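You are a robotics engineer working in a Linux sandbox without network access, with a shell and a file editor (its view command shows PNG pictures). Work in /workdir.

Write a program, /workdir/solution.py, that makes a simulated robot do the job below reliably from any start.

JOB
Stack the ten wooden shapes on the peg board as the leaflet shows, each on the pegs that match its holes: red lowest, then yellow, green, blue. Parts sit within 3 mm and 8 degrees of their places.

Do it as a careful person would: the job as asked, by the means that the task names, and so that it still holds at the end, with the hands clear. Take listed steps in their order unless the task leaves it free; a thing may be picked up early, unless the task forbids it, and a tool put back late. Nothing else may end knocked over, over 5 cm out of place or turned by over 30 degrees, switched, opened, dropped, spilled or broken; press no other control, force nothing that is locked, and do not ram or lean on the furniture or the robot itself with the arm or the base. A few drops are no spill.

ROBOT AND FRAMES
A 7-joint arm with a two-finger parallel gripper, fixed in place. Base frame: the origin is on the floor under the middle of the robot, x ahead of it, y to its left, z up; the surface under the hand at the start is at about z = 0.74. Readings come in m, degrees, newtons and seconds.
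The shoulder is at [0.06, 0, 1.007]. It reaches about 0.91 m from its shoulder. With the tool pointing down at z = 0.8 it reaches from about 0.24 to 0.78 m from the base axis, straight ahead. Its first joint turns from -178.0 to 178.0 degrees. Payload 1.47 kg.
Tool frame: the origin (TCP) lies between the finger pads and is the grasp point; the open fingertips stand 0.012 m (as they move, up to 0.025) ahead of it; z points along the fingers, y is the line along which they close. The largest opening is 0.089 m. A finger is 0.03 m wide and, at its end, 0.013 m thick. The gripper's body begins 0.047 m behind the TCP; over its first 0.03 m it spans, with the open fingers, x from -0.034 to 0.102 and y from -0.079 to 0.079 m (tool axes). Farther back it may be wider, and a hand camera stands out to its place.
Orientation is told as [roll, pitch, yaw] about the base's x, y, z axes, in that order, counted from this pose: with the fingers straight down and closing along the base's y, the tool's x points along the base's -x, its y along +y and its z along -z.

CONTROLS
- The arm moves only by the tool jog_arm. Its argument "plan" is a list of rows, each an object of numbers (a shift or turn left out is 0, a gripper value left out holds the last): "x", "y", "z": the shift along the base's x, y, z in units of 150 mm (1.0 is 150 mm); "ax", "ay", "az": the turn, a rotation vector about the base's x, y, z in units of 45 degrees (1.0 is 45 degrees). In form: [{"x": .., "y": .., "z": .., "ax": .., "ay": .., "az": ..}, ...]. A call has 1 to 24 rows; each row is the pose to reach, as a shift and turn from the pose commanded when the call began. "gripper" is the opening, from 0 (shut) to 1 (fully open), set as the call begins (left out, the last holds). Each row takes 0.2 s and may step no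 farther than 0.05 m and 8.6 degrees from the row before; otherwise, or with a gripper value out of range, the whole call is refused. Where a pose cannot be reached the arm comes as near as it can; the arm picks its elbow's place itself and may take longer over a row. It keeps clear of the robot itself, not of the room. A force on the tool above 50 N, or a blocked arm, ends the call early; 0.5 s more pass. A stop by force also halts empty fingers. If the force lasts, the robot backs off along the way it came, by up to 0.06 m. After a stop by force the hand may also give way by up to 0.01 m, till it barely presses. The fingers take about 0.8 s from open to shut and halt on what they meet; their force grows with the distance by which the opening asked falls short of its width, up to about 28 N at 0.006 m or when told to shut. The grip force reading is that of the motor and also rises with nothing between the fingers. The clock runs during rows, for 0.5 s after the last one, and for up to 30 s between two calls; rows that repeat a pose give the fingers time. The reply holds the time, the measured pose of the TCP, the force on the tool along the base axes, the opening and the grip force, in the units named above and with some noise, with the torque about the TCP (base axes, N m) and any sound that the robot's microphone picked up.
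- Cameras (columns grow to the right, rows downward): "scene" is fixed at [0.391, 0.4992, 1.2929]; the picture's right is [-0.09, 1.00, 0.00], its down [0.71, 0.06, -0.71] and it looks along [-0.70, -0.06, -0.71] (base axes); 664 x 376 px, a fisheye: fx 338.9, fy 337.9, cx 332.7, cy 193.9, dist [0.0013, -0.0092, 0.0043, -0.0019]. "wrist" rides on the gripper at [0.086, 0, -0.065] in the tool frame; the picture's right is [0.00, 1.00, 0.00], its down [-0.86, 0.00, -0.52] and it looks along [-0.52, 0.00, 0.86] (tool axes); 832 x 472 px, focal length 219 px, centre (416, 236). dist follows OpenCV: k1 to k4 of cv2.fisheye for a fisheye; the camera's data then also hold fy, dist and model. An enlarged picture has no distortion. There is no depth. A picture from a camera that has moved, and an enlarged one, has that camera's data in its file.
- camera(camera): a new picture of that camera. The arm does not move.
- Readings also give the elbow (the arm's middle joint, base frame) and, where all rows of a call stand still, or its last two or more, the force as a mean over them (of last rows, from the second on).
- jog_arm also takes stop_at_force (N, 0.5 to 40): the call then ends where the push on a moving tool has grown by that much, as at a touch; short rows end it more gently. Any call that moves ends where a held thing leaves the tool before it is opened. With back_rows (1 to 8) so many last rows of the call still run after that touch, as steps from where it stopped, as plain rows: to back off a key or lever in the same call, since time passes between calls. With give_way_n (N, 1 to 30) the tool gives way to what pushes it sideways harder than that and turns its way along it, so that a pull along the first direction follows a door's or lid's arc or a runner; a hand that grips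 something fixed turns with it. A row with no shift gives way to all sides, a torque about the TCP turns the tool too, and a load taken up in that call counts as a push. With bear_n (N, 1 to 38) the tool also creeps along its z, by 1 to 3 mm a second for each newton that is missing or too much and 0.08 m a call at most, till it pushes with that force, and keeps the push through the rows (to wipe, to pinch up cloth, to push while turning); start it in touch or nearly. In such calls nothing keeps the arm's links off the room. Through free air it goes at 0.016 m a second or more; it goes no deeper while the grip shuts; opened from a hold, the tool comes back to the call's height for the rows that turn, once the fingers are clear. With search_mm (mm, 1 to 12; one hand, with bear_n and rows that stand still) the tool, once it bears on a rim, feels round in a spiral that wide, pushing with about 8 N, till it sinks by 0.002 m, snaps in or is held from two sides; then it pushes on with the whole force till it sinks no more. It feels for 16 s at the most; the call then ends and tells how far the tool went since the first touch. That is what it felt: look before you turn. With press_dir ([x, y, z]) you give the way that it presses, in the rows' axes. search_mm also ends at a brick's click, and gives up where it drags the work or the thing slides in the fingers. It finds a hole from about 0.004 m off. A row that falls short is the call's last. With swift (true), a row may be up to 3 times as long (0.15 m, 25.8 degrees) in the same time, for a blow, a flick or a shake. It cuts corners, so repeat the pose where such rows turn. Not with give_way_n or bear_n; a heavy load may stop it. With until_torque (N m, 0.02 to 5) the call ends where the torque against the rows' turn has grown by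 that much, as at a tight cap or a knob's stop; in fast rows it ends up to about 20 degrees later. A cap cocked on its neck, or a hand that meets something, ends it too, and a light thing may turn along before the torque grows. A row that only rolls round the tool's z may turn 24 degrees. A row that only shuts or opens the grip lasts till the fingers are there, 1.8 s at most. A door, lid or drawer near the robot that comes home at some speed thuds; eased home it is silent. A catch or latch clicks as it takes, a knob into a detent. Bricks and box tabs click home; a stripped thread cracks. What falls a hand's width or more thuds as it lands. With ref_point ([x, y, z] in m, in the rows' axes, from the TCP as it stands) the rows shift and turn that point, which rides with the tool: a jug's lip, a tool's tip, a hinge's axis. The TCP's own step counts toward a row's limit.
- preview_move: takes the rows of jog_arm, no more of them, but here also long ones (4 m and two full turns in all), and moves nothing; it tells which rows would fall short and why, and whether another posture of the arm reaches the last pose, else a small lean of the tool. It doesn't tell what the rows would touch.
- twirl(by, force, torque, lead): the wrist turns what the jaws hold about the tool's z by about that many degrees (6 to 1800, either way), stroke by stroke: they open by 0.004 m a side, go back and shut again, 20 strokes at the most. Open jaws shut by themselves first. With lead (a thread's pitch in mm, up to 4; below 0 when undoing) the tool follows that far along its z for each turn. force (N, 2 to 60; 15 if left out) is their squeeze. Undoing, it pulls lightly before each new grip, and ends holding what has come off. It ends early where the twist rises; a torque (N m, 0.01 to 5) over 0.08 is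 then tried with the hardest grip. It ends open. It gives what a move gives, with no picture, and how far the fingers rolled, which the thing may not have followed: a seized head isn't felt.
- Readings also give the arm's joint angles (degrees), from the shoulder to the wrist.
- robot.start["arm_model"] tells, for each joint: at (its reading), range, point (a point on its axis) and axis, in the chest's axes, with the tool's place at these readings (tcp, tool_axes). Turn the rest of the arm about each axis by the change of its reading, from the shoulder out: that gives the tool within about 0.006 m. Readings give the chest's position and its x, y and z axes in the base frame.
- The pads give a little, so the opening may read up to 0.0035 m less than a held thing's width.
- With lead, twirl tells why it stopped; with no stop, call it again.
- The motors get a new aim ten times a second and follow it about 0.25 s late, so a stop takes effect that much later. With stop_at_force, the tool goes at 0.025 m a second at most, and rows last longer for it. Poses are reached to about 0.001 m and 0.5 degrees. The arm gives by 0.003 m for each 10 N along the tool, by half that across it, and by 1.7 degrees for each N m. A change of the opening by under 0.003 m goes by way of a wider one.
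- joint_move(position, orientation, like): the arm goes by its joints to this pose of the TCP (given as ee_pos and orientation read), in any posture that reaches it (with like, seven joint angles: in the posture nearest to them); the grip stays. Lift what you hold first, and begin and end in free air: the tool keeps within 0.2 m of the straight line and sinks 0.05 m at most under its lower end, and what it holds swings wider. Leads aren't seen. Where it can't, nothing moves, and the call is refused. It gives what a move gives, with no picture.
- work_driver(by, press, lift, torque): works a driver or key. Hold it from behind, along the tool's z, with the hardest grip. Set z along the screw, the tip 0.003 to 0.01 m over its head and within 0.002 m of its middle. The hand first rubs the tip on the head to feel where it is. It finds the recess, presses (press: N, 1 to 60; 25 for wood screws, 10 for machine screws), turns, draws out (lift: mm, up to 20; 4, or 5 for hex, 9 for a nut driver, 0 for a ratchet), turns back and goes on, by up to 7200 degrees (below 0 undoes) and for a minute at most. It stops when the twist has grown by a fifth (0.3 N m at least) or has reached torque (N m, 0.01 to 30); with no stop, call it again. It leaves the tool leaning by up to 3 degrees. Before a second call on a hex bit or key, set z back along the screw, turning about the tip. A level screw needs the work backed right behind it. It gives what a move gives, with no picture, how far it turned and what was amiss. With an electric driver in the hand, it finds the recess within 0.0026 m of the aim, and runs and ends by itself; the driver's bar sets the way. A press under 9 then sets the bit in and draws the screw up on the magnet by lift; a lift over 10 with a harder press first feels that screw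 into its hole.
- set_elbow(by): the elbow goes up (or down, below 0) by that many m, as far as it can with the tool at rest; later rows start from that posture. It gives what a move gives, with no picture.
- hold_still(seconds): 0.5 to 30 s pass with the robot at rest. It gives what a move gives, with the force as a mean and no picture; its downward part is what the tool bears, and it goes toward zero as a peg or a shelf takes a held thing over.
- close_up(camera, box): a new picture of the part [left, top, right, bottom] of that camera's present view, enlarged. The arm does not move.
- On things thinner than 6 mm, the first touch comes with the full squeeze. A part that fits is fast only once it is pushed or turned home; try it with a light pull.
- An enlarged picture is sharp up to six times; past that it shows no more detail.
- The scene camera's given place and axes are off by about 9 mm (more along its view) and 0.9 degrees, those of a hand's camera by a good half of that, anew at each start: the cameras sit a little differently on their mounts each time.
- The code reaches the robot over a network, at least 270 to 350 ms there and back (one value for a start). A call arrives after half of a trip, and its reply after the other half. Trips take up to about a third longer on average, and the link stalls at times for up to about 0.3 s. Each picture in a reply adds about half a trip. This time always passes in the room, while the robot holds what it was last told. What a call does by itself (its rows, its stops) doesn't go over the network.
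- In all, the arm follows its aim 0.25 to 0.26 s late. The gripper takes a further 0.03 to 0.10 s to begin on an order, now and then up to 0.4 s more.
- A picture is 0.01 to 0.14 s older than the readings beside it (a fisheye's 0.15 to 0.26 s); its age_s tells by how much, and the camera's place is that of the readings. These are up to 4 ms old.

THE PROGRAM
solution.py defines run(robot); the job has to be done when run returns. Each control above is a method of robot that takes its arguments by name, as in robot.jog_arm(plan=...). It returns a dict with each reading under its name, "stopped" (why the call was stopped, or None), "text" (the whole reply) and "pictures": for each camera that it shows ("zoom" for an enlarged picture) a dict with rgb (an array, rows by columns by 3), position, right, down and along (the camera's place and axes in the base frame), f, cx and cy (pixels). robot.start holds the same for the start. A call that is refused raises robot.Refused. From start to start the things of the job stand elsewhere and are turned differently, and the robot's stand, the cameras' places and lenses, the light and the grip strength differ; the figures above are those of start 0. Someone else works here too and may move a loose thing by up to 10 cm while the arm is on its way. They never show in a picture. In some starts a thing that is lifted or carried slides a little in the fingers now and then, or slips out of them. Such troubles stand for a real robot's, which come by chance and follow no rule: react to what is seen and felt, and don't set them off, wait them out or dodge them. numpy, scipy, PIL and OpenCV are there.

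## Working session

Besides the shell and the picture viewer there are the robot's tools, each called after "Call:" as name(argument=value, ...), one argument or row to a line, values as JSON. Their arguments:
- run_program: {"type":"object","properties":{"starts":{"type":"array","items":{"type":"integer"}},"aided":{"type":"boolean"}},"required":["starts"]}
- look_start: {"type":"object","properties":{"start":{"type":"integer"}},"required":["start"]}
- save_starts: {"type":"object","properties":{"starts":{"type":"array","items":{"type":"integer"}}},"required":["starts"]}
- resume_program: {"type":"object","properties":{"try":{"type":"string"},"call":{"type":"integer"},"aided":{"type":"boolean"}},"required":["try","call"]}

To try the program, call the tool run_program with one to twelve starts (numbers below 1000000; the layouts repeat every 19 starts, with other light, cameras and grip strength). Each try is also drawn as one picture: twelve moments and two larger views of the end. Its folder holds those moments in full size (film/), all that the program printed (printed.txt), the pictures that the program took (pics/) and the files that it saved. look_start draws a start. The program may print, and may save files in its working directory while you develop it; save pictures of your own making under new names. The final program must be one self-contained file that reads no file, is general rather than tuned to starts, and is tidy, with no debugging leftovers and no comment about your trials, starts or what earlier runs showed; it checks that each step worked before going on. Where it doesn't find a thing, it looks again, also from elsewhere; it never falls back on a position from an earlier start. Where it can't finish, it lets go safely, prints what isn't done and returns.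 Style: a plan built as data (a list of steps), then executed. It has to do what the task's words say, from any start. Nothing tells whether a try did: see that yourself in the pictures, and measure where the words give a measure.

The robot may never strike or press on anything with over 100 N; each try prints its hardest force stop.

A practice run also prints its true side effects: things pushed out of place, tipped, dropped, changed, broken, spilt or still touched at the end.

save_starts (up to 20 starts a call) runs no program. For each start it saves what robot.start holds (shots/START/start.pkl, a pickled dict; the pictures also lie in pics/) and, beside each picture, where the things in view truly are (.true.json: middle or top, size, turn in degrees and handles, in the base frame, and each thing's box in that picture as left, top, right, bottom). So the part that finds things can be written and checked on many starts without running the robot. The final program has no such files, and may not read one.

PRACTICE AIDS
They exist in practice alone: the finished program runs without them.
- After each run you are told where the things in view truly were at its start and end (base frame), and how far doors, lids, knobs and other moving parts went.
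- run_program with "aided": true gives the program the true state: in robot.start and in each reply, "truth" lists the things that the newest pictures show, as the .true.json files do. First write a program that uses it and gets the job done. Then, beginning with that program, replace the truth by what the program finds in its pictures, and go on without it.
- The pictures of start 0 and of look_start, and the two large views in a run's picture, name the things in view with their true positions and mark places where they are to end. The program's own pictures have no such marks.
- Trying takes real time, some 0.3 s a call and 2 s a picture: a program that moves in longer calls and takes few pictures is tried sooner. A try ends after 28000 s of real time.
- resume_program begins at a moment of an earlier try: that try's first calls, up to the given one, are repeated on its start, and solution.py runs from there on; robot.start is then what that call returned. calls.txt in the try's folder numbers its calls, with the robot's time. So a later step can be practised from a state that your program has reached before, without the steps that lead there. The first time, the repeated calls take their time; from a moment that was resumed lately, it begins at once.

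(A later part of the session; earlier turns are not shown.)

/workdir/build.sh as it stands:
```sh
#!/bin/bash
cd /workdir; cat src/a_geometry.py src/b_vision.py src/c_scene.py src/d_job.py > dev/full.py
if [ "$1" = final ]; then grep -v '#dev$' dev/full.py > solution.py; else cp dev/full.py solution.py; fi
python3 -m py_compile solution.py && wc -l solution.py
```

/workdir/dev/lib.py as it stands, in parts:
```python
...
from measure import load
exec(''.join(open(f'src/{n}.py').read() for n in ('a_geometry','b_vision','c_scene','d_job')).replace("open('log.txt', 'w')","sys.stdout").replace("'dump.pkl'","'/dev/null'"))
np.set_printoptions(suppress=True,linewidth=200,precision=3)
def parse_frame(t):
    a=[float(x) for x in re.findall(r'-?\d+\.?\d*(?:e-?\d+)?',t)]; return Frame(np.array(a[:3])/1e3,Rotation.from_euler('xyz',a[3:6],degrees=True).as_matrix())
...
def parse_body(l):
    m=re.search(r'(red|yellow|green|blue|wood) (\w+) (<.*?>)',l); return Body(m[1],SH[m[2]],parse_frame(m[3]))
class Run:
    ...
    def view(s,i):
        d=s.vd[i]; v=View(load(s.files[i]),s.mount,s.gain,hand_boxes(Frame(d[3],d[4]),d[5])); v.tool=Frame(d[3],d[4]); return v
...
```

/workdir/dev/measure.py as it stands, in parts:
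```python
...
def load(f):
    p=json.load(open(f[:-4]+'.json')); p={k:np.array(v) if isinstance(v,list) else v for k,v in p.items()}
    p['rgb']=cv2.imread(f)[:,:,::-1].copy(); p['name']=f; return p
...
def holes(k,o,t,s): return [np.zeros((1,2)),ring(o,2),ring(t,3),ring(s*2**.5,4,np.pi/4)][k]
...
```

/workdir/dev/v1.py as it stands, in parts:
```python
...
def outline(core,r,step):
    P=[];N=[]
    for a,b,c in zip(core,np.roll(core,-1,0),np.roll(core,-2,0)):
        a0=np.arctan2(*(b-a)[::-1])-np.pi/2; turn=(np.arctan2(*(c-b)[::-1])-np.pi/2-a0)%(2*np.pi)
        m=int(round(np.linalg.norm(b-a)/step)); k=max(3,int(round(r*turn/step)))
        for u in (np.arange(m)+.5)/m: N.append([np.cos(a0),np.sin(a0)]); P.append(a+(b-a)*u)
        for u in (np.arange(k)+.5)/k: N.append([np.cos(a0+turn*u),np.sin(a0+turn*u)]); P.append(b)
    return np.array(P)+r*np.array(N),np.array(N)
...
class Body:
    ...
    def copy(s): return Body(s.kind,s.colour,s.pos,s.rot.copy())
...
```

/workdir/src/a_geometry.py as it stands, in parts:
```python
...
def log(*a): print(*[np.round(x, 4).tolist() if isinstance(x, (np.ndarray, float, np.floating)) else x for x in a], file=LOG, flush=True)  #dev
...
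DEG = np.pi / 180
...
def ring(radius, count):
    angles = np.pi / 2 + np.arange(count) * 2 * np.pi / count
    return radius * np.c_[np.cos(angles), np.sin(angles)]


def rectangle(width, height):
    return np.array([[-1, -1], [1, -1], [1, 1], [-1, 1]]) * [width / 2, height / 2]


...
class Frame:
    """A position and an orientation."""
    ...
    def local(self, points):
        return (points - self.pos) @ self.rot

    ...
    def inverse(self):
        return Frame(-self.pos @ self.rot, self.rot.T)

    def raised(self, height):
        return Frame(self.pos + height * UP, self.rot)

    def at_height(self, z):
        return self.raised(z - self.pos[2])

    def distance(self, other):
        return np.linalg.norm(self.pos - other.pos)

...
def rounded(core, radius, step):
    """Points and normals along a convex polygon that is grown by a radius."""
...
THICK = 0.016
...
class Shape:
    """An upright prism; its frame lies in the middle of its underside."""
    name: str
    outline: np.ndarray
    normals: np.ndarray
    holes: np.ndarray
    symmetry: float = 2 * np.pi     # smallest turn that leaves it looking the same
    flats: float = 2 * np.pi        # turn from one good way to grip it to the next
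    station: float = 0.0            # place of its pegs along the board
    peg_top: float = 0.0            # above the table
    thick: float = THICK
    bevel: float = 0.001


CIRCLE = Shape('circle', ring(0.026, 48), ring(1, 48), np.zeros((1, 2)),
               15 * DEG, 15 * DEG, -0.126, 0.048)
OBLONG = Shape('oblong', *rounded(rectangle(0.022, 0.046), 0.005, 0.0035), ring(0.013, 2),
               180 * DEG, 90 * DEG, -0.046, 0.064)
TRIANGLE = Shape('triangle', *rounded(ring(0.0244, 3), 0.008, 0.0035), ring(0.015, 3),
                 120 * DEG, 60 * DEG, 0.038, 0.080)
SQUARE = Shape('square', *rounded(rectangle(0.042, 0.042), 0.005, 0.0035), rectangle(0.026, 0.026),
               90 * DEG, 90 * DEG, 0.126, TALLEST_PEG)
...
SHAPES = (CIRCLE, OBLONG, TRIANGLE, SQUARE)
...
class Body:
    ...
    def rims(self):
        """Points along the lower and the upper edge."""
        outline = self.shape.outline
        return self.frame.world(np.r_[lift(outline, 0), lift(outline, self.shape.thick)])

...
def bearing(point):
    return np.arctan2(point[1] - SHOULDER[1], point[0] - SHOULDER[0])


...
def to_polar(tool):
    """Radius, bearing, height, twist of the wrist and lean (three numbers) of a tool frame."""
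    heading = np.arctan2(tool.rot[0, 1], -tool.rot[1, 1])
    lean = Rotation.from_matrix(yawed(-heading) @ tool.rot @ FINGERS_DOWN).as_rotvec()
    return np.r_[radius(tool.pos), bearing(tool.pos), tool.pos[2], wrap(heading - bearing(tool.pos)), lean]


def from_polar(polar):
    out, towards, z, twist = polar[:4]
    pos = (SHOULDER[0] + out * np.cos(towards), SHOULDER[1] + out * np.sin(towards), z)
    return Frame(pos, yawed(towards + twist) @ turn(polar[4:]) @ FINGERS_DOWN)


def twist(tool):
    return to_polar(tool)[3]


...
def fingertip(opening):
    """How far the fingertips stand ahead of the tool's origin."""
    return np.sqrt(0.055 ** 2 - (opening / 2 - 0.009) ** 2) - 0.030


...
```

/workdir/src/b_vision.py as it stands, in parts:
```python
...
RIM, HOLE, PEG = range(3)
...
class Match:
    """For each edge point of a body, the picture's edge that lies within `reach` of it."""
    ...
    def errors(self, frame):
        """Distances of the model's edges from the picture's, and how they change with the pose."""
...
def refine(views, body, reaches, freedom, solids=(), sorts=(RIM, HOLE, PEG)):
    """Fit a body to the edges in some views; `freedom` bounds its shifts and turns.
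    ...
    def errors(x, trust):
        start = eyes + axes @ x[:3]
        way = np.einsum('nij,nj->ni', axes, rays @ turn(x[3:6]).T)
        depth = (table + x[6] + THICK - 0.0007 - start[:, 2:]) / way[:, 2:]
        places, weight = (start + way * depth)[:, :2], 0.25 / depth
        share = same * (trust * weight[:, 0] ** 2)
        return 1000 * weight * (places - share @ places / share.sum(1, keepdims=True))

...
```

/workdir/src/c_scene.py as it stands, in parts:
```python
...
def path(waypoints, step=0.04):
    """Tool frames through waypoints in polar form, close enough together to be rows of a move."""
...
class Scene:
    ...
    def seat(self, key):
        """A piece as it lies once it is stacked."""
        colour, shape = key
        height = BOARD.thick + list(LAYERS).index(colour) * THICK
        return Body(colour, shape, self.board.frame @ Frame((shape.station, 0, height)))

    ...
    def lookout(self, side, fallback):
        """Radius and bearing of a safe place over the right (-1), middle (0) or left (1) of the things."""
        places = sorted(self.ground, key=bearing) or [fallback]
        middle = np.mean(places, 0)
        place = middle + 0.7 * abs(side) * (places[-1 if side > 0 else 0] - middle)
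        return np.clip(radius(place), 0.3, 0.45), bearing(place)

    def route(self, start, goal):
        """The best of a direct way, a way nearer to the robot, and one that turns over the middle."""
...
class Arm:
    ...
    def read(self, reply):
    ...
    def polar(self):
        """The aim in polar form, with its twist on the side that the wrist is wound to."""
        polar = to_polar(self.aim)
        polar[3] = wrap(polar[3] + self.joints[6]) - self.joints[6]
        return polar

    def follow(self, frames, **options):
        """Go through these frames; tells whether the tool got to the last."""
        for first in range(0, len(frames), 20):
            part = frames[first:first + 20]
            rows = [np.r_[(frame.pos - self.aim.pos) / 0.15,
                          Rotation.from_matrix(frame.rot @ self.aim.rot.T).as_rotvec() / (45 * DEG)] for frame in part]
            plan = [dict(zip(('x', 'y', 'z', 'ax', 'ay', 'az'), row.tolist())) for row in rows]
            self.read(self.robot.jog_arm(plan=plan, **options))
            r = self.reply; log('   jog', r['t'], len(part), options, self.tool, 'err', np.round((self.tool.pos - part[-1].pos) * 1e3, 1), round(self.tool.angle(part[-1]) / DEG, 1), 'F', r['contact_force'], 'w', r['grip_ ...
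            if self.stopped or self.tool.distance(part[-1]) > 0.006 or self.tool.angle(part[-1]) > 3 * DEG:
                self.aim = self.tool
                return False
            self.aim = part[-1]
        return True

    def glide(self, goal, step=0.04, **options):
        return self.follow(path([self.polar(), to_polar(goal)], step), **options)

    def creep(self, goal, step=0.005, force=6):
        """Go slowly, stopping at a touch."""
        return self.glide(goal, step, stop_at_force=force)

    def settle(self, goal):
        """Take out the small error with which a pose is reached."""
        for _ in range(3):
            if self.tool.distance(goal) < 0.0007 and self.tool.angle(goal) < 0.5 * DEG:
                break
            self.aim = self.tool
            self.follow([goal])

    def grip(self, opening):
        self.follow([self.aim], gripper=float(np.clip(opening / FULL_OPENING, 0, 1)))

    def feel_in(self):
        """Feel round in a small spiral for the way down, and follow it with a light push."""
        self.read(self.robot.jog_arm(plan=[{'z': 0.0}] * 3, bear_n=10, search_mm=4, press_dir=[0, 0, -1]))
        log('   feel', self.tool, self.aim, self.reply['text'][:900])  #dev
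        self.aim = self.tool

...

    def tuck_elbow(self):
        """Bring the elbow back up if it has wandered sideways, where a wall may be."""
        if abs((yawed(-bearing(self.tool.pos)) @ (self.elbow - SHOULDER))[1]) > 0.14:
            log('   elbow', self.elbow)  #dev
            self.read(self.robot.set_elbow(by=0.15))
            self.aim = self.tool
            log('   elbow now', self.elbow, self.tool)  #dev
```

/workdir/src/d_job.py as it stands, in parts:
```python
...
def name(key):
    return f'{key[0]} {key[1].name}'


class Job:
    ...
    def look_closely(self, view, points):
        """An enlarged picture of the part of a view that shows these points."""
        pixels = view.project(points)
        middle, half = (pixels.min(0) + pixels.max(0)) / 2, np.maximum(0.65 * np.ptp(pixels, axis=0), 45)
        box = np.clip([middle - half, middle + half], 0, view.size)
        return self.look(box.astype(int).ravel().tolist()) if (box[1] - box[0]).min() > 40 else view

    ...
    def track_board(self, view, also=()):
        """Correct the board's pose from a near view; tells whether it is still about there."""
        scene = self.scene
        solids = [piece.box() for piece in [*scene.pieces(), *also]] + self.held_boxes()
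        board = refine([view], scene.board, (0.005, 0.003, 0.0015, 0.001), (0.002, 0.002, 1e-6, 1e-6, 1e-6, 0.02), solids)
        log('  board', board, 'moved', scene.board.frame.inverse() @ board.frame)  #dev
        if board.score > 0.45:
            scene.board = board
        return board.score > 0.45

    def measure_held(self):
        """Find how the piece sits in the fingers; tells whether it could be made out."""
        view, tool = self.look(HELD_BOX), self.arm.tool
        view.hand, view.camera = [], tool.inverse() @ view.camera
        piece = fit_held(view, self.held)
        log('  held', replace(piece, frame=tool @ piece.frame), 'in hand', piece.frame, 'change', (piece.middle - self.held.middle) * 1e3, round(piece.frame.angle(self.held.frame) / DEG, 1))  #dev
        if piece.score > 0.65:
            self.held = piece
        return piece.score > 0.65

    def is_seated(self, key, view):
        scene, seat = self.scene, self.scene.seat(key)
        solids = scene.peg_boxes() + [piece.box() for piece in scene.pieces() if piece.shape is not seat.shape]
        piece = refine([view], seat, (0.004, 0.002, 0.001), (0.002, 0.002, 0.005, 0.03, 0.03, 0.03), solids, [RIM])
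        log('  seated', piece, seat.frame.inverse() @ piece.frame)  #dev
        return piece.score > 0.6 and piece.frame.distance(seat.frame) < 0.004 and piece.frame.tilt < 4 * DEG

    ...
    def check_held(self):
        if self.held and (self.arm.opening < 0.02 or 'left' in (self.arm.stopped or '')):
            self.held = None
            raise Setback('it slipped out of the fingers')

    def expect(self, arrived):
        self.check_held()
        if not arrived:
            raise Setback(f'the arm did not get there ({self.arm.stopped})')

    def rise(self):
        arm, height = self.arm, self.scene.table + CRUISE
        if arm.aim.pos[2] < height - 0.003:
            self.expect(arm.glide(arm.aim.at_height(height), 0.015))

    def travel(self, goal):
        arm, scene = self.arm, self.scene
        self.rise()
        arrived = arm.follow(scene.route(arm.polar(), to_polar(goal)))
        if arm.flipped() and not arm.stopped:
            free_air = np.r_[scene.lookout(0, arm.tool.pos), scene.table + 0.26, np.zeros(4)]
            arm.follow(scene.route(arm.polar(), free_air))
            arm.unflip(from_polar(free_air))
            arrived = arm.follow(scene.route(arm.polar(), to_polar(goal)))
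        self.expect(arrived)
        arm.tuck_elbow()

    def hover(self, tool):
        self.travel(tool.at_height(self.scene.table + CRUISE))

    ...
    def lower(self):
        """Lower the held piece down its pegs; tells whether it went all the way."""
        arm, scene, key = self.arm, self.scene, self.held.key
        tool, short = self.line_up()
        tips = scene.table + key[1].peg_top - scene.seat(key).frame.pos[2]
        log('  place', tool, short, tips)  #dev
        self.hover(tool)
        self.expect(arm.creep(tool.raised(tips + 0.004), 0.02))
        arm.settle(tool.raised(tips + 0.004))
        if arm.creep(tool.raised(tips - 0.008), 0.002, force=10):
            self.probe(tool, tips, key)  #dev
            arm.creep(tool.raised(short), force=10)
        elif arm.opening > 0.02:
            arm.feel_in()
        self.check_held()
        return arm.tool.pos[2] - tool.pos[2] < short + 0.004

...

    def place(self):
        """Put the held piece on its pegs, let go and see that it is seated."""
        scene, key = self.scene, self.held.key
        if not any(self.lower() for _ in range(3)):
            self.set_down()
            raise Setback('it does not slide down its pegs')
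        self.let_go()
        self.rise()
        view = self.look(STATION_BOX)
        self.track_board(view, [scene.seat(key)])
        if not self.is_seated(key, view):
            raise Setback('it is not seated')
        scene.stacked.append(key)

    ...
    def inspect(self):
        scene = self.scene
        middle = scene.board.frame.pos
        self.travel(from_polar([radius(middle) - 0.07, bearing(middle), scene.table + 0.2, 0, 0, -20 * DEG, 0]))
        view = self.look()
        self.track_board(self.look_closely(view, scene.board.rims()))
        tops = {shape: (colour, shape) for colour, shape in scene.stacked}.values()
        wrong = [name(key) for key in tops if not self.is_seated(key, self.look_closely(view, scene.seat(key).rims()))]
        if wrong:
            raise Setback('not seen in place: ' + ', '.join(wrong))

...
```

```bash
cd /workdir && python3 -c "
import json; d=json.load(open('/workdir/shots/4/pics/000_scene.true.json')); print({t['name']:t['size'] for t in d['things']})"
cat > dev/q8.py <<'E'
from lib import *
import lib
data=[]
for r in ['008_start0','008_start1','008_start4','008_start6','009_start2','009_start6']:
    R=Run(r)
    L=[l for l in R.log if l.startswith('  held')]
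    idx=[i for i,d in enumerate(R.vd) if abs(d[2]-646)<25 and abs(cv2.imread(R.files[i]).shape[0]/cv2.imread(R.files[i]).shape[1]-160/232)<.01]
    print(r,len(L),len(idx))
    for l,i in zip(L,idx):
        b=parse_body(l); b.frame=parse_frame(l.split('in hand')[1].split('change')[0])
        v=R.view(i); v.hand=[]; v.camera=v.tool.inverse()@v.camera
        data.append((r,v,b))
FR=(0.005,0.005,0.005,0.1,0.1,0.1)
for sh in SHAPES:
    o0=sh.outline.copy(); nominal=0.003+fingertip(.056 if sh is OBLONG else .052)
    for inset,bevel,thick in ((0,1,16),(.15,1,16),(.3,1,16),(0,1.5,16),(0,2,16),(.15,1.5,16),(0,1,15.6),(.15,1,15.6)):
        sh.outline=o0-inset/1e3*sh.normals; sh.bevel=bevel/1e3; sh.thick=thick/1e3; out=[]
        for r,v,b in data:
            if b.shape is sh:
                a=refine([v],b,(.001,.001),FR,sorts=[RIM]); c=refine([v],a,(.001,.001),FR)
                m=Match(v,c,.001,(),(RIM,)); e=m.errors(c.frame)[0]
                out.append([a.frame.pos[0]*1e3,(a.frame.pos[2]-nominal)*1e3,c.frame.pos[0]*1e3,(c.frame.pos[2]-nominal)*1e3,np.median(abs(e))*1e3,np.arcsin(c.frame.rot[0,2])/DEG])
        print(sh.name,inset,bevel,thick,len(out),np.median(out,0))
    sh.outline=o0; sh.bevel=.001; sh.thick=.016
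E
cd dev; python3 q8.py
```

```text
{'peg board': [0.34, 0.096, 0.096], 'wooden circle': [0.052, 0.052, 0.016], 'wooden oblong': [0.032, 0.056, 0.016], 'wooden triangle': [0.058, 0.053, 0.016], 'wooden square': [0.052, 0.052, 0.016]}
008_start0 12 0
008_start1 12 0
008_start4 11 0
008_start6 11 0
009_start2 8 0
009_start6 9 0
circle 0 1 16 0 nan
circle 0.15 1 16 0 nan
circle 0.3 1 16 0 nan
circle 0 1.5 16 0 nan
circle 0 2 16 0 nan
circle 0.15 1.5 16 0 nan
circle 0 1 15.6 0 nan
circle 0.15 1 15.6 0 nan
oblong 0 1 16 0 nan
oblong 0.15 1 16 0 nan
oblong 0.3 1 16 0 nan
oblong 0 1.5 16 0 nan
oblong 0 2 16 0 nan
oblong 0.15 1.5 16 0 nan
oblong 0 1 15.6 0 nan
oblong 0.15 1 15.6 0 nan
triangle 0 1 16 0 nan
triangle 0.15 1 16 0 nan
triangle 0.3 1 16 0 nan
triangle 0 1.5 16 0 nan
triangle 0 2 16 0 nan
triangle 0.15 1.5 16 0 nan
triangle 0 1 15.6 0 nan
triangle 0.15 1 15.6 0 nan
square 0 1 16 0 nan
square 0.15 1 16 0 nan
square 0.3 1 16 0 nan
square 0 1.5 16 0 nan
square 0 2 16 0 nan
square 0.15 1.5 16 0 nan
square 0 1 15.6 0 nan
square 0.15 1 15.6 0 nan
numpy/_core/fromnumeric.py:3860: RuntimeWarning: Mean of empty slice.
  return _methods._mean(a, axis=axis, dtype=dtype,
numpy/_core/_methods.py:144: RuntimeWarning: invalid value encountered in scalar divide
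  ret = ret.dtype.type(ret / rcount)
```

```bash
cd /workdir && python3 - <<'E'
s=open('dev/q8.py').read()
import re
s=re.sub(r"idx=\[.*\]\n","idx=[i for i,d in enumerate(R.vd) if d[2]>600 and abs(cv2.imread(R.files[i]).shape[0]/cv2.imread(R.files[i]).shape[1]-160/232)<.01][:len(L)]\n",s,1)
s=s.replace("print(r,len(L),len(idx))","print(r,len(L),len(idx),R.vd[idx[0]][2])")
open('dev/q8.py','w').write(s)
E
cd dev; python3 q8.py 2>&1 | head -60
```

```text
Traceback (most recent call last):
  File "/workdir/dev/q8.py", line 8, in <module>
    print(r,len(L),len(idx),R.vd[idx[0]][2])
                                 ~~~^^^
IndexError: list index out of range<stdin>:3: DeprecationWarning: 'count' is passed as positional argument
```

```bash
cd /workdir && python3 - <<'E'
import sys; sys.path.insert(0,'dev')
from lib import *
R=Run('008_start0')
print([(round(d[2]),cv2.imread(R.files[i]).shape[:2]) for i,d in enumerate(R.vd)][6:14], R.vd[0][2])
E
```

```text
[(219, (472, 832)), (219, (472, 832)), (646, (472, 832)), (219, (472, 832)), (219, (472, 832)), (646, (472, 832)), (285, (472, 832)), (285, (472, 832))] 219.1
```

```bash
cd /workdir && sed -i 's|idx=\[i for i,d in enumerate(R.vd) if d\[2\]>600.*|idx=[i for i,d in enumerate(R.vd) if abs(d[2]/R.vd[0][2]-2.95)<.005]|' dev/q8.py; cd dev; python3 q8.py 2>&1 | head -60
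```

```text
008_start0 12 12 646.4
008_start1 12 12 646.4
008_start4 11 11 646.4
008_start6 11 11 646.4
009_start2 8 8 646.4
009_start6 9 9 646.4
circle 0 1 16 10 [-1.551  1.722 -1.51   1.667  0.036 -0.18 ]
circle 0.15 1 16 10 [-1.082  1.304 -1.053  1.291  0.038 -0.197]
circle 0.3 1 16 10 [-0.635  0.897 -0.599  0.874  0.041 -0.22 ]
circle 0 1.5 16 10 [-1.154  1.327 -1.059  1.226  0.035  0.107]
circle 0 2 16 10 [-0.761  0.938 -0.598  0.816  0.048  0.442]
circle 0.15 1.5 16 10 [-0.663  0.919 -0.605  0.851  0.034  0.065]
circle 0 1 15.6 10 [-1.375  1.301 -1.137  1.044  0.028 -0.203]
circle 0.15 1 15.6 10 [-0.915  0.888 -0.696  0.685  0.029 -0.216]
oblong 0 1 16 11 [-1.004  0.805 -0.733  0.682  0.065 -0.011]
oblong 0.15 1 16 11 [-0.593  0.439 -0.39   0.345  0.064  0.119]
oblong 0.3 1 16 11 [-0.066  0.03   0.093 -0.009  0.077  0.09 ]
oblong 0 1.5 16 11 [-0.393  0.471 -0.355  0.16   0.066  0.455]
oblong 0 2 16 11 [-0.254  0.031  0.131 -0.175  0.065  1.175]
oblong 0.15 1.5 16 11 [-0.242  0.044  0.108 -0.184  0.071  0.567]
oblong 0 1 15.6 11 [-0.694  0.375 -0.267 -0.033  0.076  0.039]
oblong 0.15 1 15.6 11 [-0.509 -0.042  0.024 -0.309  0.062  0.116]
triangle 0 1 16 19 [-1.725  1.078 -1.6    0.915  0.051  0.095]
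triangle 0.15 1 16 19 [-1.297  0.582 -1.111  0.463  0.044  0.065]
triangle 0.3 1 16 19 [-0.845  0.06  -0.771  0.07   0.045  0.043]
triangle 0 1.5 16 19 [-1.038  0.297 -0.937  0.302  0.044  0.256]
triangle 0 2 16 19 [-0.373 -0.366 -0.412 -0.185  0.064  0.357]
triangle 0.15 1.5 16 19 [-0.555 -0.12  -0.532 -0.072  0.051  0.221]
triangle 0 1 15.6 19 [-1.333  0.387 -1.033  0.157  0.059 -0.041]
triangle 0.15 1 15.6 19 [-0.922 -0.11  -0.63  -0.243  0.06  -0.094]
square 0 1 16 23 [-0.22   0.523  0.065  0.164  0.139 -0.166]
square 0.15 1 16 23 [ 0.228  0.121  0.4   -0.142  0.124 -0.244]
square 0.3 1 16 23 [ 0.664 -0.307  0.767 -0.473  0.107 -0.307]
square 0 1.5 16 23 [ 0.189  0.09   0.403 -0.188  0.141 -0.075]
square 0 2 16 23 [ 0.558 -0.18   0.744 -0.518  0.128  0.208]
square 0.15 1.5 16 23 [ 0.621 -0.24   0.749 -0.521  0.117 -0.11 ]
square 0 1 15.6 23 [-0.086  0.111  0.25  -0.346  0.179 -0.173]
square 0.15 1 15.6 23 [ 0.357 -0.208  0.597 -0.663  0.151 -0.178]
```

```bash
cd /workdir && python3 - <<'E'
s=open('dev/q8.py').read()
s=s[:s.index("for sh in SHAPES:")].replace("    print(r,len(L),len(idx),R.vd[idx[0]][2])\n","")
s+='''
def ev(sh,tag):
    out=[]; nominal=0.003+fingertip(.056 if sh is OBLONG else .052)
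    for r,v,b in data:
        if b.shape is sh:
            a=refine([v],b,(.001,.001),FR,sorts=[RIM]); c=refine([v],a,(.001,.001),FR)
            e=Match(v,a,.001,(),(RIM,)).errors(a.frame)[0]; e2=Match(v,c,.001,(),(RIM,)).errors(c.frame)[0]; h=Match(v,c,.001,(),(HOLE,)).errors(c.frame)[0]
            out.append([a.frame.pos[0]*1e3,(a.frame.pos[2]-nominal)*1e3,c.frame.pos[0]*1e3,(c.frame.pos[2]-nominal)*1e3,np.mean(np.minimum(abs(e),3e-4))*1e3,np.mean(np.minimum(abs(e2),3e-4))*1e3,np.mean(np.minimum(abs(h),5e-4))*1e3,np.median(h)*1e3])
    print(sh.name,tag,np.median(out,0))
for sh,(w,h) in ((SQUARE,(.052,.052)),(OBLONG,(.032,.056))):
    sh.bevel=.0015
    for rad in (.004,.005,.006,.007,.008):
        sh.outline,sh.normals=rounded(rectangle(w-2*rad,h-2*rad),rad-.00015,.0035); ev(sh,rad)
sh=TRIANGLE; sh.bevel=.0015
for rad in (.007,.008,.009):
    sh.outline,sh.normals=rounded(ring((.0526-2*rad)/1.5,3),rad-.00015,.0035); ev(sh,rad)
'''
open('dev/q9.py','w').write(s)
E
cd dev; python3 q9.py
```

```text
square 0.004 [ 0.522 -0.138  0.588 -0.358  0.08   0.124  0.107  0.006]
square 0.005 [ 0.621 -0.24   0.749 -0.521  0.088  0.138  0.123 -0.008]
square 0.006 [ 0.608 -0.163  0.644 -0.424  0.11   0.162  0.111  0.002]
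square 0.007 [ 0.572 -0.183  0.529 -0.364  0.108  0.162  0.105  0.006]
square 0.008 [ 0.611 -0.104  0.52  -0.402  0.11   0.162  0.106  0.006]
oblong 0.004 [-0.209  0.063  0.047 -0.05   0.08   0.095  0.145 -0.047]
oblong 0.005 [-0.242  0.044  0.108 -0.184  0.101  0.104  0.148 -0.061]
oblong 0.006 [-0.193  0.09   0.111 -0.241  0.107  0.115  0.149 -0.033]
oblong 0.007 [-0.457  0.089  0.068 -0.1    0.104  0.114  0.143 -0.037]
oblong 0.008 [-0.616  0.056 -0.144 -0.146  0.105  0.12   0.151 -0.043]
triangle 0.007 [ 0.418 -0.946  0.537 -0.854  0.129  0.119  0.174 -0.003]
triangle 0.008 [-0.555 -0.12  -0.532 -0.072  0.071  0.076  0.139 -0.003]
triangle 0.009 [-1.596  0.793 -1.414  0.768  0.112  0.123  0.147  0.028]
```

```bash
cd /workdir && python3 - <<'E'
s=open('dev/q9.py').read()
s=s[:s.index("for sh,(w,h) in")]
s+='''
for sh,(w,h) in ((SQUARE,(.052,.052)),(OBLONG,(.032,.056))):
    sh.bevel=.0015; h0=sh.holes.copy()
    for rad,k,ins in ((.003,1,.15),(.0035,1,.15),(.004,1,.15),(.004,.985,.15),(.004,1.015,.15),(.004,1,0),(.004,1,.3)):
        sh.outline,sh.normals=rounded(rectangle(w-2*rad,h-2*rad),rad-ins/1e3,.0035); sh.holes=h0*k; ev(sh,(rad,k,ins))
sh=TRIANGLE; sh.bevel=.0015; h0=sh.holes.copy()
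for rad,R_,k in ((.008,.0244,1),(.008,.024,1),(.0078,.0244,1),(.008,.0244,.985),(.008,.0244,1.015),(.0075,.025,1)):
    sh.outline,sh.normals=rounded(ring(R_,3),rad-.00015,.0035); sh.holes=h0*k; ev(sh,(rad,R_,k))
'''
open('dev/q10.py','w').write(s)
E
cd dev; python3 q10.py
```

```text
square (0.003, 1, 0.15) [ 0.553  0.002  0.379 -0.255  0.114  0.154  0.096  0.017]
square (0.0035, 1, 0.15) [ 0.528 -0.046  0.457 -0.29   0.099  0.14   0.101  0.019]
square (0.004, 1, 0.15) [ 0.522 -0.138  0.588 -0.358  0.08   0.124  0.107  0.006]
square (0.004, 0.985, 0.15) [ 0.522 -0.138  0.734 -0.418  0.08   0.129  0.124 -0.005]
square (0.004, 1.015, 0.15) [ 0.522 -0.138  0.584 -0.283  0.08   0.102  0.25   0.001]
square (0.004, 1, 0) [ 0.067  0.304  0.199 -0.033  0.078  0.135  0.099  0.017]
square (0.004, 1, 0.3) [ 1.008 -0.524  0.992 -0.694  0.082  0.121  0.137 -0.016]
oblong (0.003, 1, 0.15) [-0.804  0.375 -0.374  0.075  0.107  0.12   0.138 -0.042]
oblong (0.0035, 1, 0.15) [-0.344  0.238 -0.185  0.05   0.089  0.102  0.141 -0.042]
oblong (0.004, 1, 0.15) [-0.209  0.063  0.047 -0.05   0.08   0.095  0.145 -0.047]
oblong (0.004, 0.985, 0.15) [-0.209  0.063  0.115 -0.17   0.08   0.091  0.147 -0.053]
oblong (0.004, 1.015, 0.15) [-0.209  0.063  0.087  0.032  0.08   0.094  0.206 -0.056]
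oblong (0.004, 1, 0) [-0.554  0.56  -0.389  0.287  0.078  0.088  0.13  -0.029]
oblong (0.004, 1, 0.3) [ 0.145 -0.254  0.487 -0.403  0.082  0.095  0.177 -0.061]
triangle (0.008, 0.0244, 1) [-0.555 -0.12  -0.532 -0.072  0.071  0.076  0.139 -0.003]
triangle (0.008, 0.024, 1) [ 0.117 -0.794  0.13  -0.703  0.067  0.075  0.169 -0.004]
triangle (0.0078, 0.0244, 1) [ 0.044 -0.742  0.019 -0.589  0.077  0.085  0.157 -0.002]
triangle (0.008, 0.0244, 0.985) [-0.555 -0.12  -0.439 -0.112  0.071  0.073  0.164  0.009]
triangle (0.008, 0.0244, 1.015) [-0.555 -0.12  -0.554 -0.088  0.071  0.081  0.193  0.057]
triangle (0.0075, 0.025, 1) [ 0.181 -0.718 -0.127 -0.519  0.1    0.113  0.159  0.006]
```

```bash
cd /workdir && grep -B4 "did not get there" runs/008_start6/log.txt | grep -v "see \[" | cut -c1-260; grep -B7 "did not close" runs/008_start[16]/log.txt -h | cut -c1-200 | grep -v "see \[" | head -20; grep -h "  seated" runs/008_start*/log.txt | awk '{print $2,$3,$10,$12,$13,$14}' | tr -d '<>[],' | sort | awk '{k=$1" "$2; a[k]=a[k]" | "$3" "$4" "$5" "$6} END{for(k in a) print k,a[k]}'
```

```text
SETBACK red oblong it is nowhere to be seen
   jog 320.5 10 {} <[218.1, 419.9, 980.2] [179.9, -17.3, -10.0]> err [-134.7, 78.2, 0.3] 62.3 F [-0.5, -0.4, -0.2] w 0.0672 J [176, 24, -106, 123, 7, 61, 75] E [-0.04, 0.06, 1.28]  ["out of reach, approached as far as the arm can: row 2 (row 2: the arm would m
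SETBACK red oblong the arm did not get there (None)
   jog 322.7 9 {} <[218.1, 419.9, 980.3] [179.9, -17.3, -10.1]> err [-134.7, 78.2, 0.4] 62.4 F [-0.5, 0.5, 0.6] w 0.0672 J [176, 24, -106, 123, 7, 61, 75] E [-0.04, 0.06, 1.28]  ["out of reach, approached as far as the arm can: row 1 (row 1: the arm would meet
SETBACK red oblong the arm did not get there (None)
  pick red triangle <[618.5, 227.1, 739.7] [-0.0, -0.0, 43.7]> s=0.90 [0.82, 1.0] Grasp(tool=<[624.5, 228.6, 764.9] [180.0, 0.0, 103.7]>, width=np.float64(0.05260000000000001), opening=np.float64(0.07
   jog 194.8 1 {'gripper': 0.7932584269662922} <[621.9, 230.6, 886.0] [179.9, -0.2, 104.1]> err [-2.0, 1.1, 1.3] 0.4 F [-0.8, -1.1, -0.3] w 0.0706 J [39, 32, -22, 88, 13, 62, -90] E [0.22, 0.11, 1.23]
   jog 195.9 1 {} <[622.8, 229.5, 885.9] [179.9, -0.2, 104.1]> err [-1.7, 0.9, 1.2] 0.5 F [-0.9, 0.5, 0.0] w 0.0706 J [39, 32, -22, 88, 13, 62, -90] E [0.22, 0.11, 1.23]  
   jog 200.7 5 {'stop_at_force': 6} <[622.6, 227.5, 784.4] [180.0, -0.2, 104.1]> err [-1.9, -1.1, -2.5] 0.5 F [-0.4, 0.2, 0.9] w 0.0706 J [37, 40, -18, 93, 16, 49, -92] E [0.25, 0.12, 1.2]  
   jog 202.6 5 {'stop_at_force': 6} <[623.8, 227.1, 763.7] [180.0, -0.2, 104.1]> err [-0.7, -1.5, -1.2] 0.5 F [-0.5, 0.6, 0.5] w 0.0706 J [38, 43, -19, 93, 18, 47, -93] E [0.26, 0.13, 1.19]  
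   jog 204.3 1 {'gripper': 0.0} <[623.6, 227.0, 764.6] [180.0, -0.2, 104.1]> err [-0.9, -1.6, -0.3] 0.5 F [-0.4, -0.4, 2.0] w 0.0 J [38, 43, -19, 93, 18, 47, -93] E [0.26, 0.13, 1.19]  
   jog 206.2 1 {'gripper': 0.7932584269662922} <[623.6, 227.3, 763.3] [179.8, -0.1, 104.1]> err [-0.9, -1.3, -1.6] 0.5 F [-1.3, 0.1, -0.6] w 0.0704 J [38, 43, -19, 93, 18, 47, -93] E [0.26, 0.13, 1.19
SETBACK red triangle the fingers did not close on it
--
  pick yellow triangle <[372.7, 681.1, 739.9] [0.0, 0.0, 3.2]> s=0.89 [1.0, 0.88] Grasp(tool=<[365.8, 680.5, 770.5] [-180.0, -27.0, 123.2]>, width=np.float64(0.052599999999999994), opening=np.float64(
   jog 460.6 1 {'gripper': 0.7932584269662921} <[363.2, 678.7, 885.5] [-180.0, -27.0, 123.8]> err [-1.7, -1.4, 0.6] 0.0 F [-0.2, -0.1, 0.5] w 0.0708 J [63, 54, -8, 55, 34, 63, -78] E [0.19, 0.23, 1.14
   jog 461.6 1 {} <[365.3, 679.7, 885.5] [180.0, -27.0, 123.3]> err [-0.5, -0.8, 0.6] 0.1 F [0.2, -0.6, 0.6] w 0.0708 J [63, 55, -8, 54, 34, 63, -78] E [0.19, 0.24, 1.14]  
   jog 466.1 5 {'stop_at_force': 6} <[365.6, 680.2, 792.9] [-179.9, -27.0, 123.3]> err [-0.2, -0.3, 0.4] 0.2 F [-0.4, 0.1, 0.5] w 0.0708 J [64, 62, -7, 57, 38, 55, -83] E [0.19, 0.25, 1.1]  
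   jog 467.9 5 {'stop_at_force': 6} <[365.8, 680.1, 770.4] [-179.9, -27.0, 123.3]> err [0.0, -0.4, -0.1] 0.2 F [-0.3, -0.3, -0.8] w 0.0708 J [63, 64, -7, 56, 38, 53, -84] E [0.19, 0.25, 1.09]  
   jog 469.5 1 {'gripper': 0.0} <[365.7, 680.0, 770.0] [-179.9, -27.0, 123.3]> err [-0.1, -0.5, -0.5] 0.2 F [0.9, 0.5, -0.2] w 0.0 J [63, 64, -7, 57, 38, 53, -84] E [0.19, 0.25, 1.09]  
   jog 471.1 1 {'gripper': 0.7932584269662921} <[365.7, 680.0, 770.0] [-179.9, -27.0, 123.3]> err [-0.1, -0.5, -0.5] 0.2 F [0.6, 0.5, 0.3] w 0.0709 J [63, 64, -7, 57, 38, 53, -84] E [0.19, 0.25, 1.09]
SETBACK yellow triangle the fingers did not close on it
yellow triangle  | s=0.93 0.3 -0.3 0.6 | s=0.95 0.5 0.6 -0.2 | s=0.98 -0.9 0.4 0.1 | s=0.98 -1.1 -0.6 -1.2
red oblong  | s=0.36 0.9 -0.8 -3.0 | s=0.98 -1.1 0.5 0.4 | s=1.00 -0.1 0.4 -1.3 | s=1.00 1.1 -0.4 -0.4
yellow oblong  | s=0.90 0.4 0.5 -0.9 | s=0.92 -1.0 0.2 0.2 | s=0.98 -0.4 1.1 0.4 | s=1.00 -0.0 0.7 -0.9 | s=1.00 -0.5 -0.2 -1.1 | s=1.00 0.3 0.6 0.2
red triangle  | s=1.00 -0.1 -0.6 -0.4 | s=1.00 0.4 -0.6 -0.6 | s=1.00 0.6 -0.6 -1.8 | s=1.00 0.9 -0.6 -1.1
red square  | s=1.00 -0.3 -0.0 0.6 | s=1.00 -0.3 -0.5 0.9 | s=1.00 0.5 0.0 0.3 | s=1.00 0.9 -0.5 1.1
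green triangle  | s=0.94 1.5 -1.1 -5.5 | s=0.94 1.7 -0.2 -5.0 | s=0.98 -1.3 -0.7 -1.9 | s=1.00 -0.2 -0.6 -0.9 | s=1.00 -0.6 0.0 -0.4 | s=1.00 -0.8 -0.1 -1.4 | s=1.00 0.2 0.7 -1.5 | s=1.00 0.8 -0.4 -1.9
yellow square  | s=0.96 0.2 -1.1 0.6 | s=0.96 1.4 -0.6 1.1 | s=0.98 0.2 0.0 0.4 | s=0.98 0.3 -0.6 1.1
blue square  | s=0.98 -0.3 0.7 1.2 | s=0.98 -0.4 -1.1 0.6 | s=0.98 -0.6 0.5 1.1 | s=0.98 -0.9 -0.4 0.9 | s=0.98 -0.9 0.5 1.2 | s=0.98 0.0 0.7 0.3 | s=0.98 0.0 0.7 1.0 | s=1.00 0.9 0.3 0.7
red circle  | s=0.90 0.3 1.4 -0.8 | s=0.94 -0.1 -0.0 -1.5 | s=0.94 -0.4 -0.4 -1.6 | s=0.98 0.0 0.9 -0.3 | s=1.00 -0.3 0.3 -0.9 | s=1.00 -0.5 0.8 -0.8 | s=1.00 -0.8 -0.9 -0.7 | s=1.00 -1.0 -0.4 -0.8
green square  | s=1.00 -0.1 -0.5 0.0 | s=1.00 -0.5 0.1 0.9 | s=1.00 0.3 -1.1 0.4 | s=1.00 0.4 -0.7 -0.3
```

```bash
cd /workdir && cat > dev/ed.py <<'E'
import os; os.chdir('/workdir')
def sub(p,old,new,count=1):
    s=open(p).read(); assert old in s,(p,old); open(p,'w').write(s.replace(old,new,count))
def between(p,a,b,new):
    s=open(p).read(); i=s.index(a); j=s.index(b,i); open(p,'w').write(s[:i]+new+s[j:])
A,B,C,D=[f'src/{n}.py' for n in ('a_geometry','b_vision','c_scene','d_job')]
E
PYTHONPATH=dev python3 - <<'E'
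from ed import *
sub(A,"bevel: float = 0.001","bevel: float = 0.0013")
sub(A,"ring(0.026, 48)","ring(0.0258, 48)")
sub(A,"rounded(rectangle(0.022, 0.046), 0.005, 0.0035)","rounded(rectangle(0.024, 0.048), 0.00385, 0.0035)")
sub(A,"rounded(ring(0.0244, 3), 0.008, 0.0035)","rounded(ring(0.0244, 3), 0.0079, 0.0035)")
sub(A,"rounded(rectangle(0.042, 0.042), 0.005, 0.0035)","rounded(rectangle(0.044, 0.044), 0.0041, 0.0035)")

sub(C,"            self.aim = part[-1]\n","            self.aim = Frame(0.7 * part[-1].pos + 0.3 * self.tool.pos, part[-1].rot)\n")
between(C,'    def settle(self, goal):','    def grip(','''    def ease_down(self, goal):
        """Come down to a frame in short steps, each of which takes out the error of the last."""
        for height in (0.012, 0.008, 0.004, 0.0):
            if not self.creep(goal.raised(height), 0.02):
                return False
            self.aim = self.tool
        return True

    def nudge_down(self, z, step):
        """Go straight down to a height; after a touch go on from where it has pushed the tool."""
        for _ in range(4):
            before = self.tool.pos[2]
            if self.creep(self.aim.at_height(z), step, force=10):
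                return True
            if before - self.tool.pos[2] < 0.0003:
                break
        return False

''')
between(C,'    def feel_in(self):','    def tuck_elbow(','''    def tangled(self):
        """Whether the upper arm has wound itself up or the wrist has flipped over."""
        return abs(self.joints[2]) > 80 * DEG or abs(self.joints[4]) > 120 * DEG or self.joints[5] < 0

    def untangle(self, goal):
        """Go by the joints to a frame in free air, into the plain posture."""
        angles = Rotation.from_matrix(goal.rot @ np.diag([-1.0, 1.0, -1.0])).as_euler('xyz', degrees=True)
        like = [bearing(goal.pos) / DEG, -10, 0, 120, 0, 70, -twist(goal) / DEG]
        self.read(self.robot.joint_move(position=goal.pos.tolist(), orientation=angles.tolist(), like=like))
        log('   untangle', goal, self.tool, self.joints / DEG, self.stopped)  #dev
        self.aim = self.tool

''')
between(D,'    def travel(self, goal):','    def hover(','''    def travel(self, goal):
        arm, scene = self.arm, self.scene
        self.rise()
        arrived = arm.follow(scene.route(arm.polar(), to_polar(goal)))
        if not arm.stopped and (arm.tangled() or not arrived):
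            free_air = np.r_[scene.lookout(0, arm.tool.pos), scene.table + 0.25, np.zeros(4)]
            arm.follow(scene.route(arm.polar(), free_air)) or arm.glide(arm.aim.at_height(free_air[2]))
            self.expect(arm.tool.pos[2] > free_air[2] - 0.05)
            arm.untangle(from_polar(free_air))
            arrived = arm.follow(scene.route(arm.polar(), to_polar(goal)))
        self.expect(arrived)
        arm.tuck_elbow()

''')
between(D,'        self.expect(arm.creep(tool.raised(tips + 0.004), 0.02))','    def place(','''        if arm.ease_down(tool.raised(tips + 0.003)):
            log('  entry', name(key), tool.local(arm.tool.pos)[:2] * 1e3)  #dev
            if arm.nudge_down(tool.pos[2] + tips - 0.009, 0.002):
                log('  entered', name(key), tool.local(arm.tool.pos)[:2] * 1e3)  #dev
                arm.nudge_down(tool.pos[2] + short, 0.005)
        self.check_held()
        log('  lowered', name(key), tool.local(arm.tool.pos) * 1e3, short * 1e3)  #dev
        return arm.tool.pos[2] - tool.pos[2] < short + 0.004

''')
between(D,'        board = refine([view], scene.board','    def measure_held(','''        for reaches in ((0.005, 0.003, 0.0015, 0.001), (0.02, 0.012, 0.008, 0.005, 0.003, 0.0015, 0.001)):
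            board = refine([view], scene.board, reaches, (0.002, 0.002, 1e-6, 1e-6, 1e-6, 0.02), solids)
            log('  board', board, 'moved', scene.board.frame.inverse() @ board.frame)  #dev
            if board.score > 0.45:
                scene.board = board
                return True
        return False

''')
sub(D,"def is_seated(self, key, view):","def is_seated(self, key, view, tolerance=0.004):")
sub(D,"piece.frame.distance(seat.frame) < 0.004 and","piece.frame.distance(seat.frame) < tolerance and")
sub(D,"        wrong = [name(key) for key in tops if not self.is_seated(key, self.look_closely(view, scene.seat(key).rims()))]\n","        wrong = [name(key) for key in tops\n                 if not self.is_seated(key, self.look_closely(view, scene.seat(key).rims()), THICK / 2)]\n")
E
./build.sh
```

```text
1314 solution.py
```

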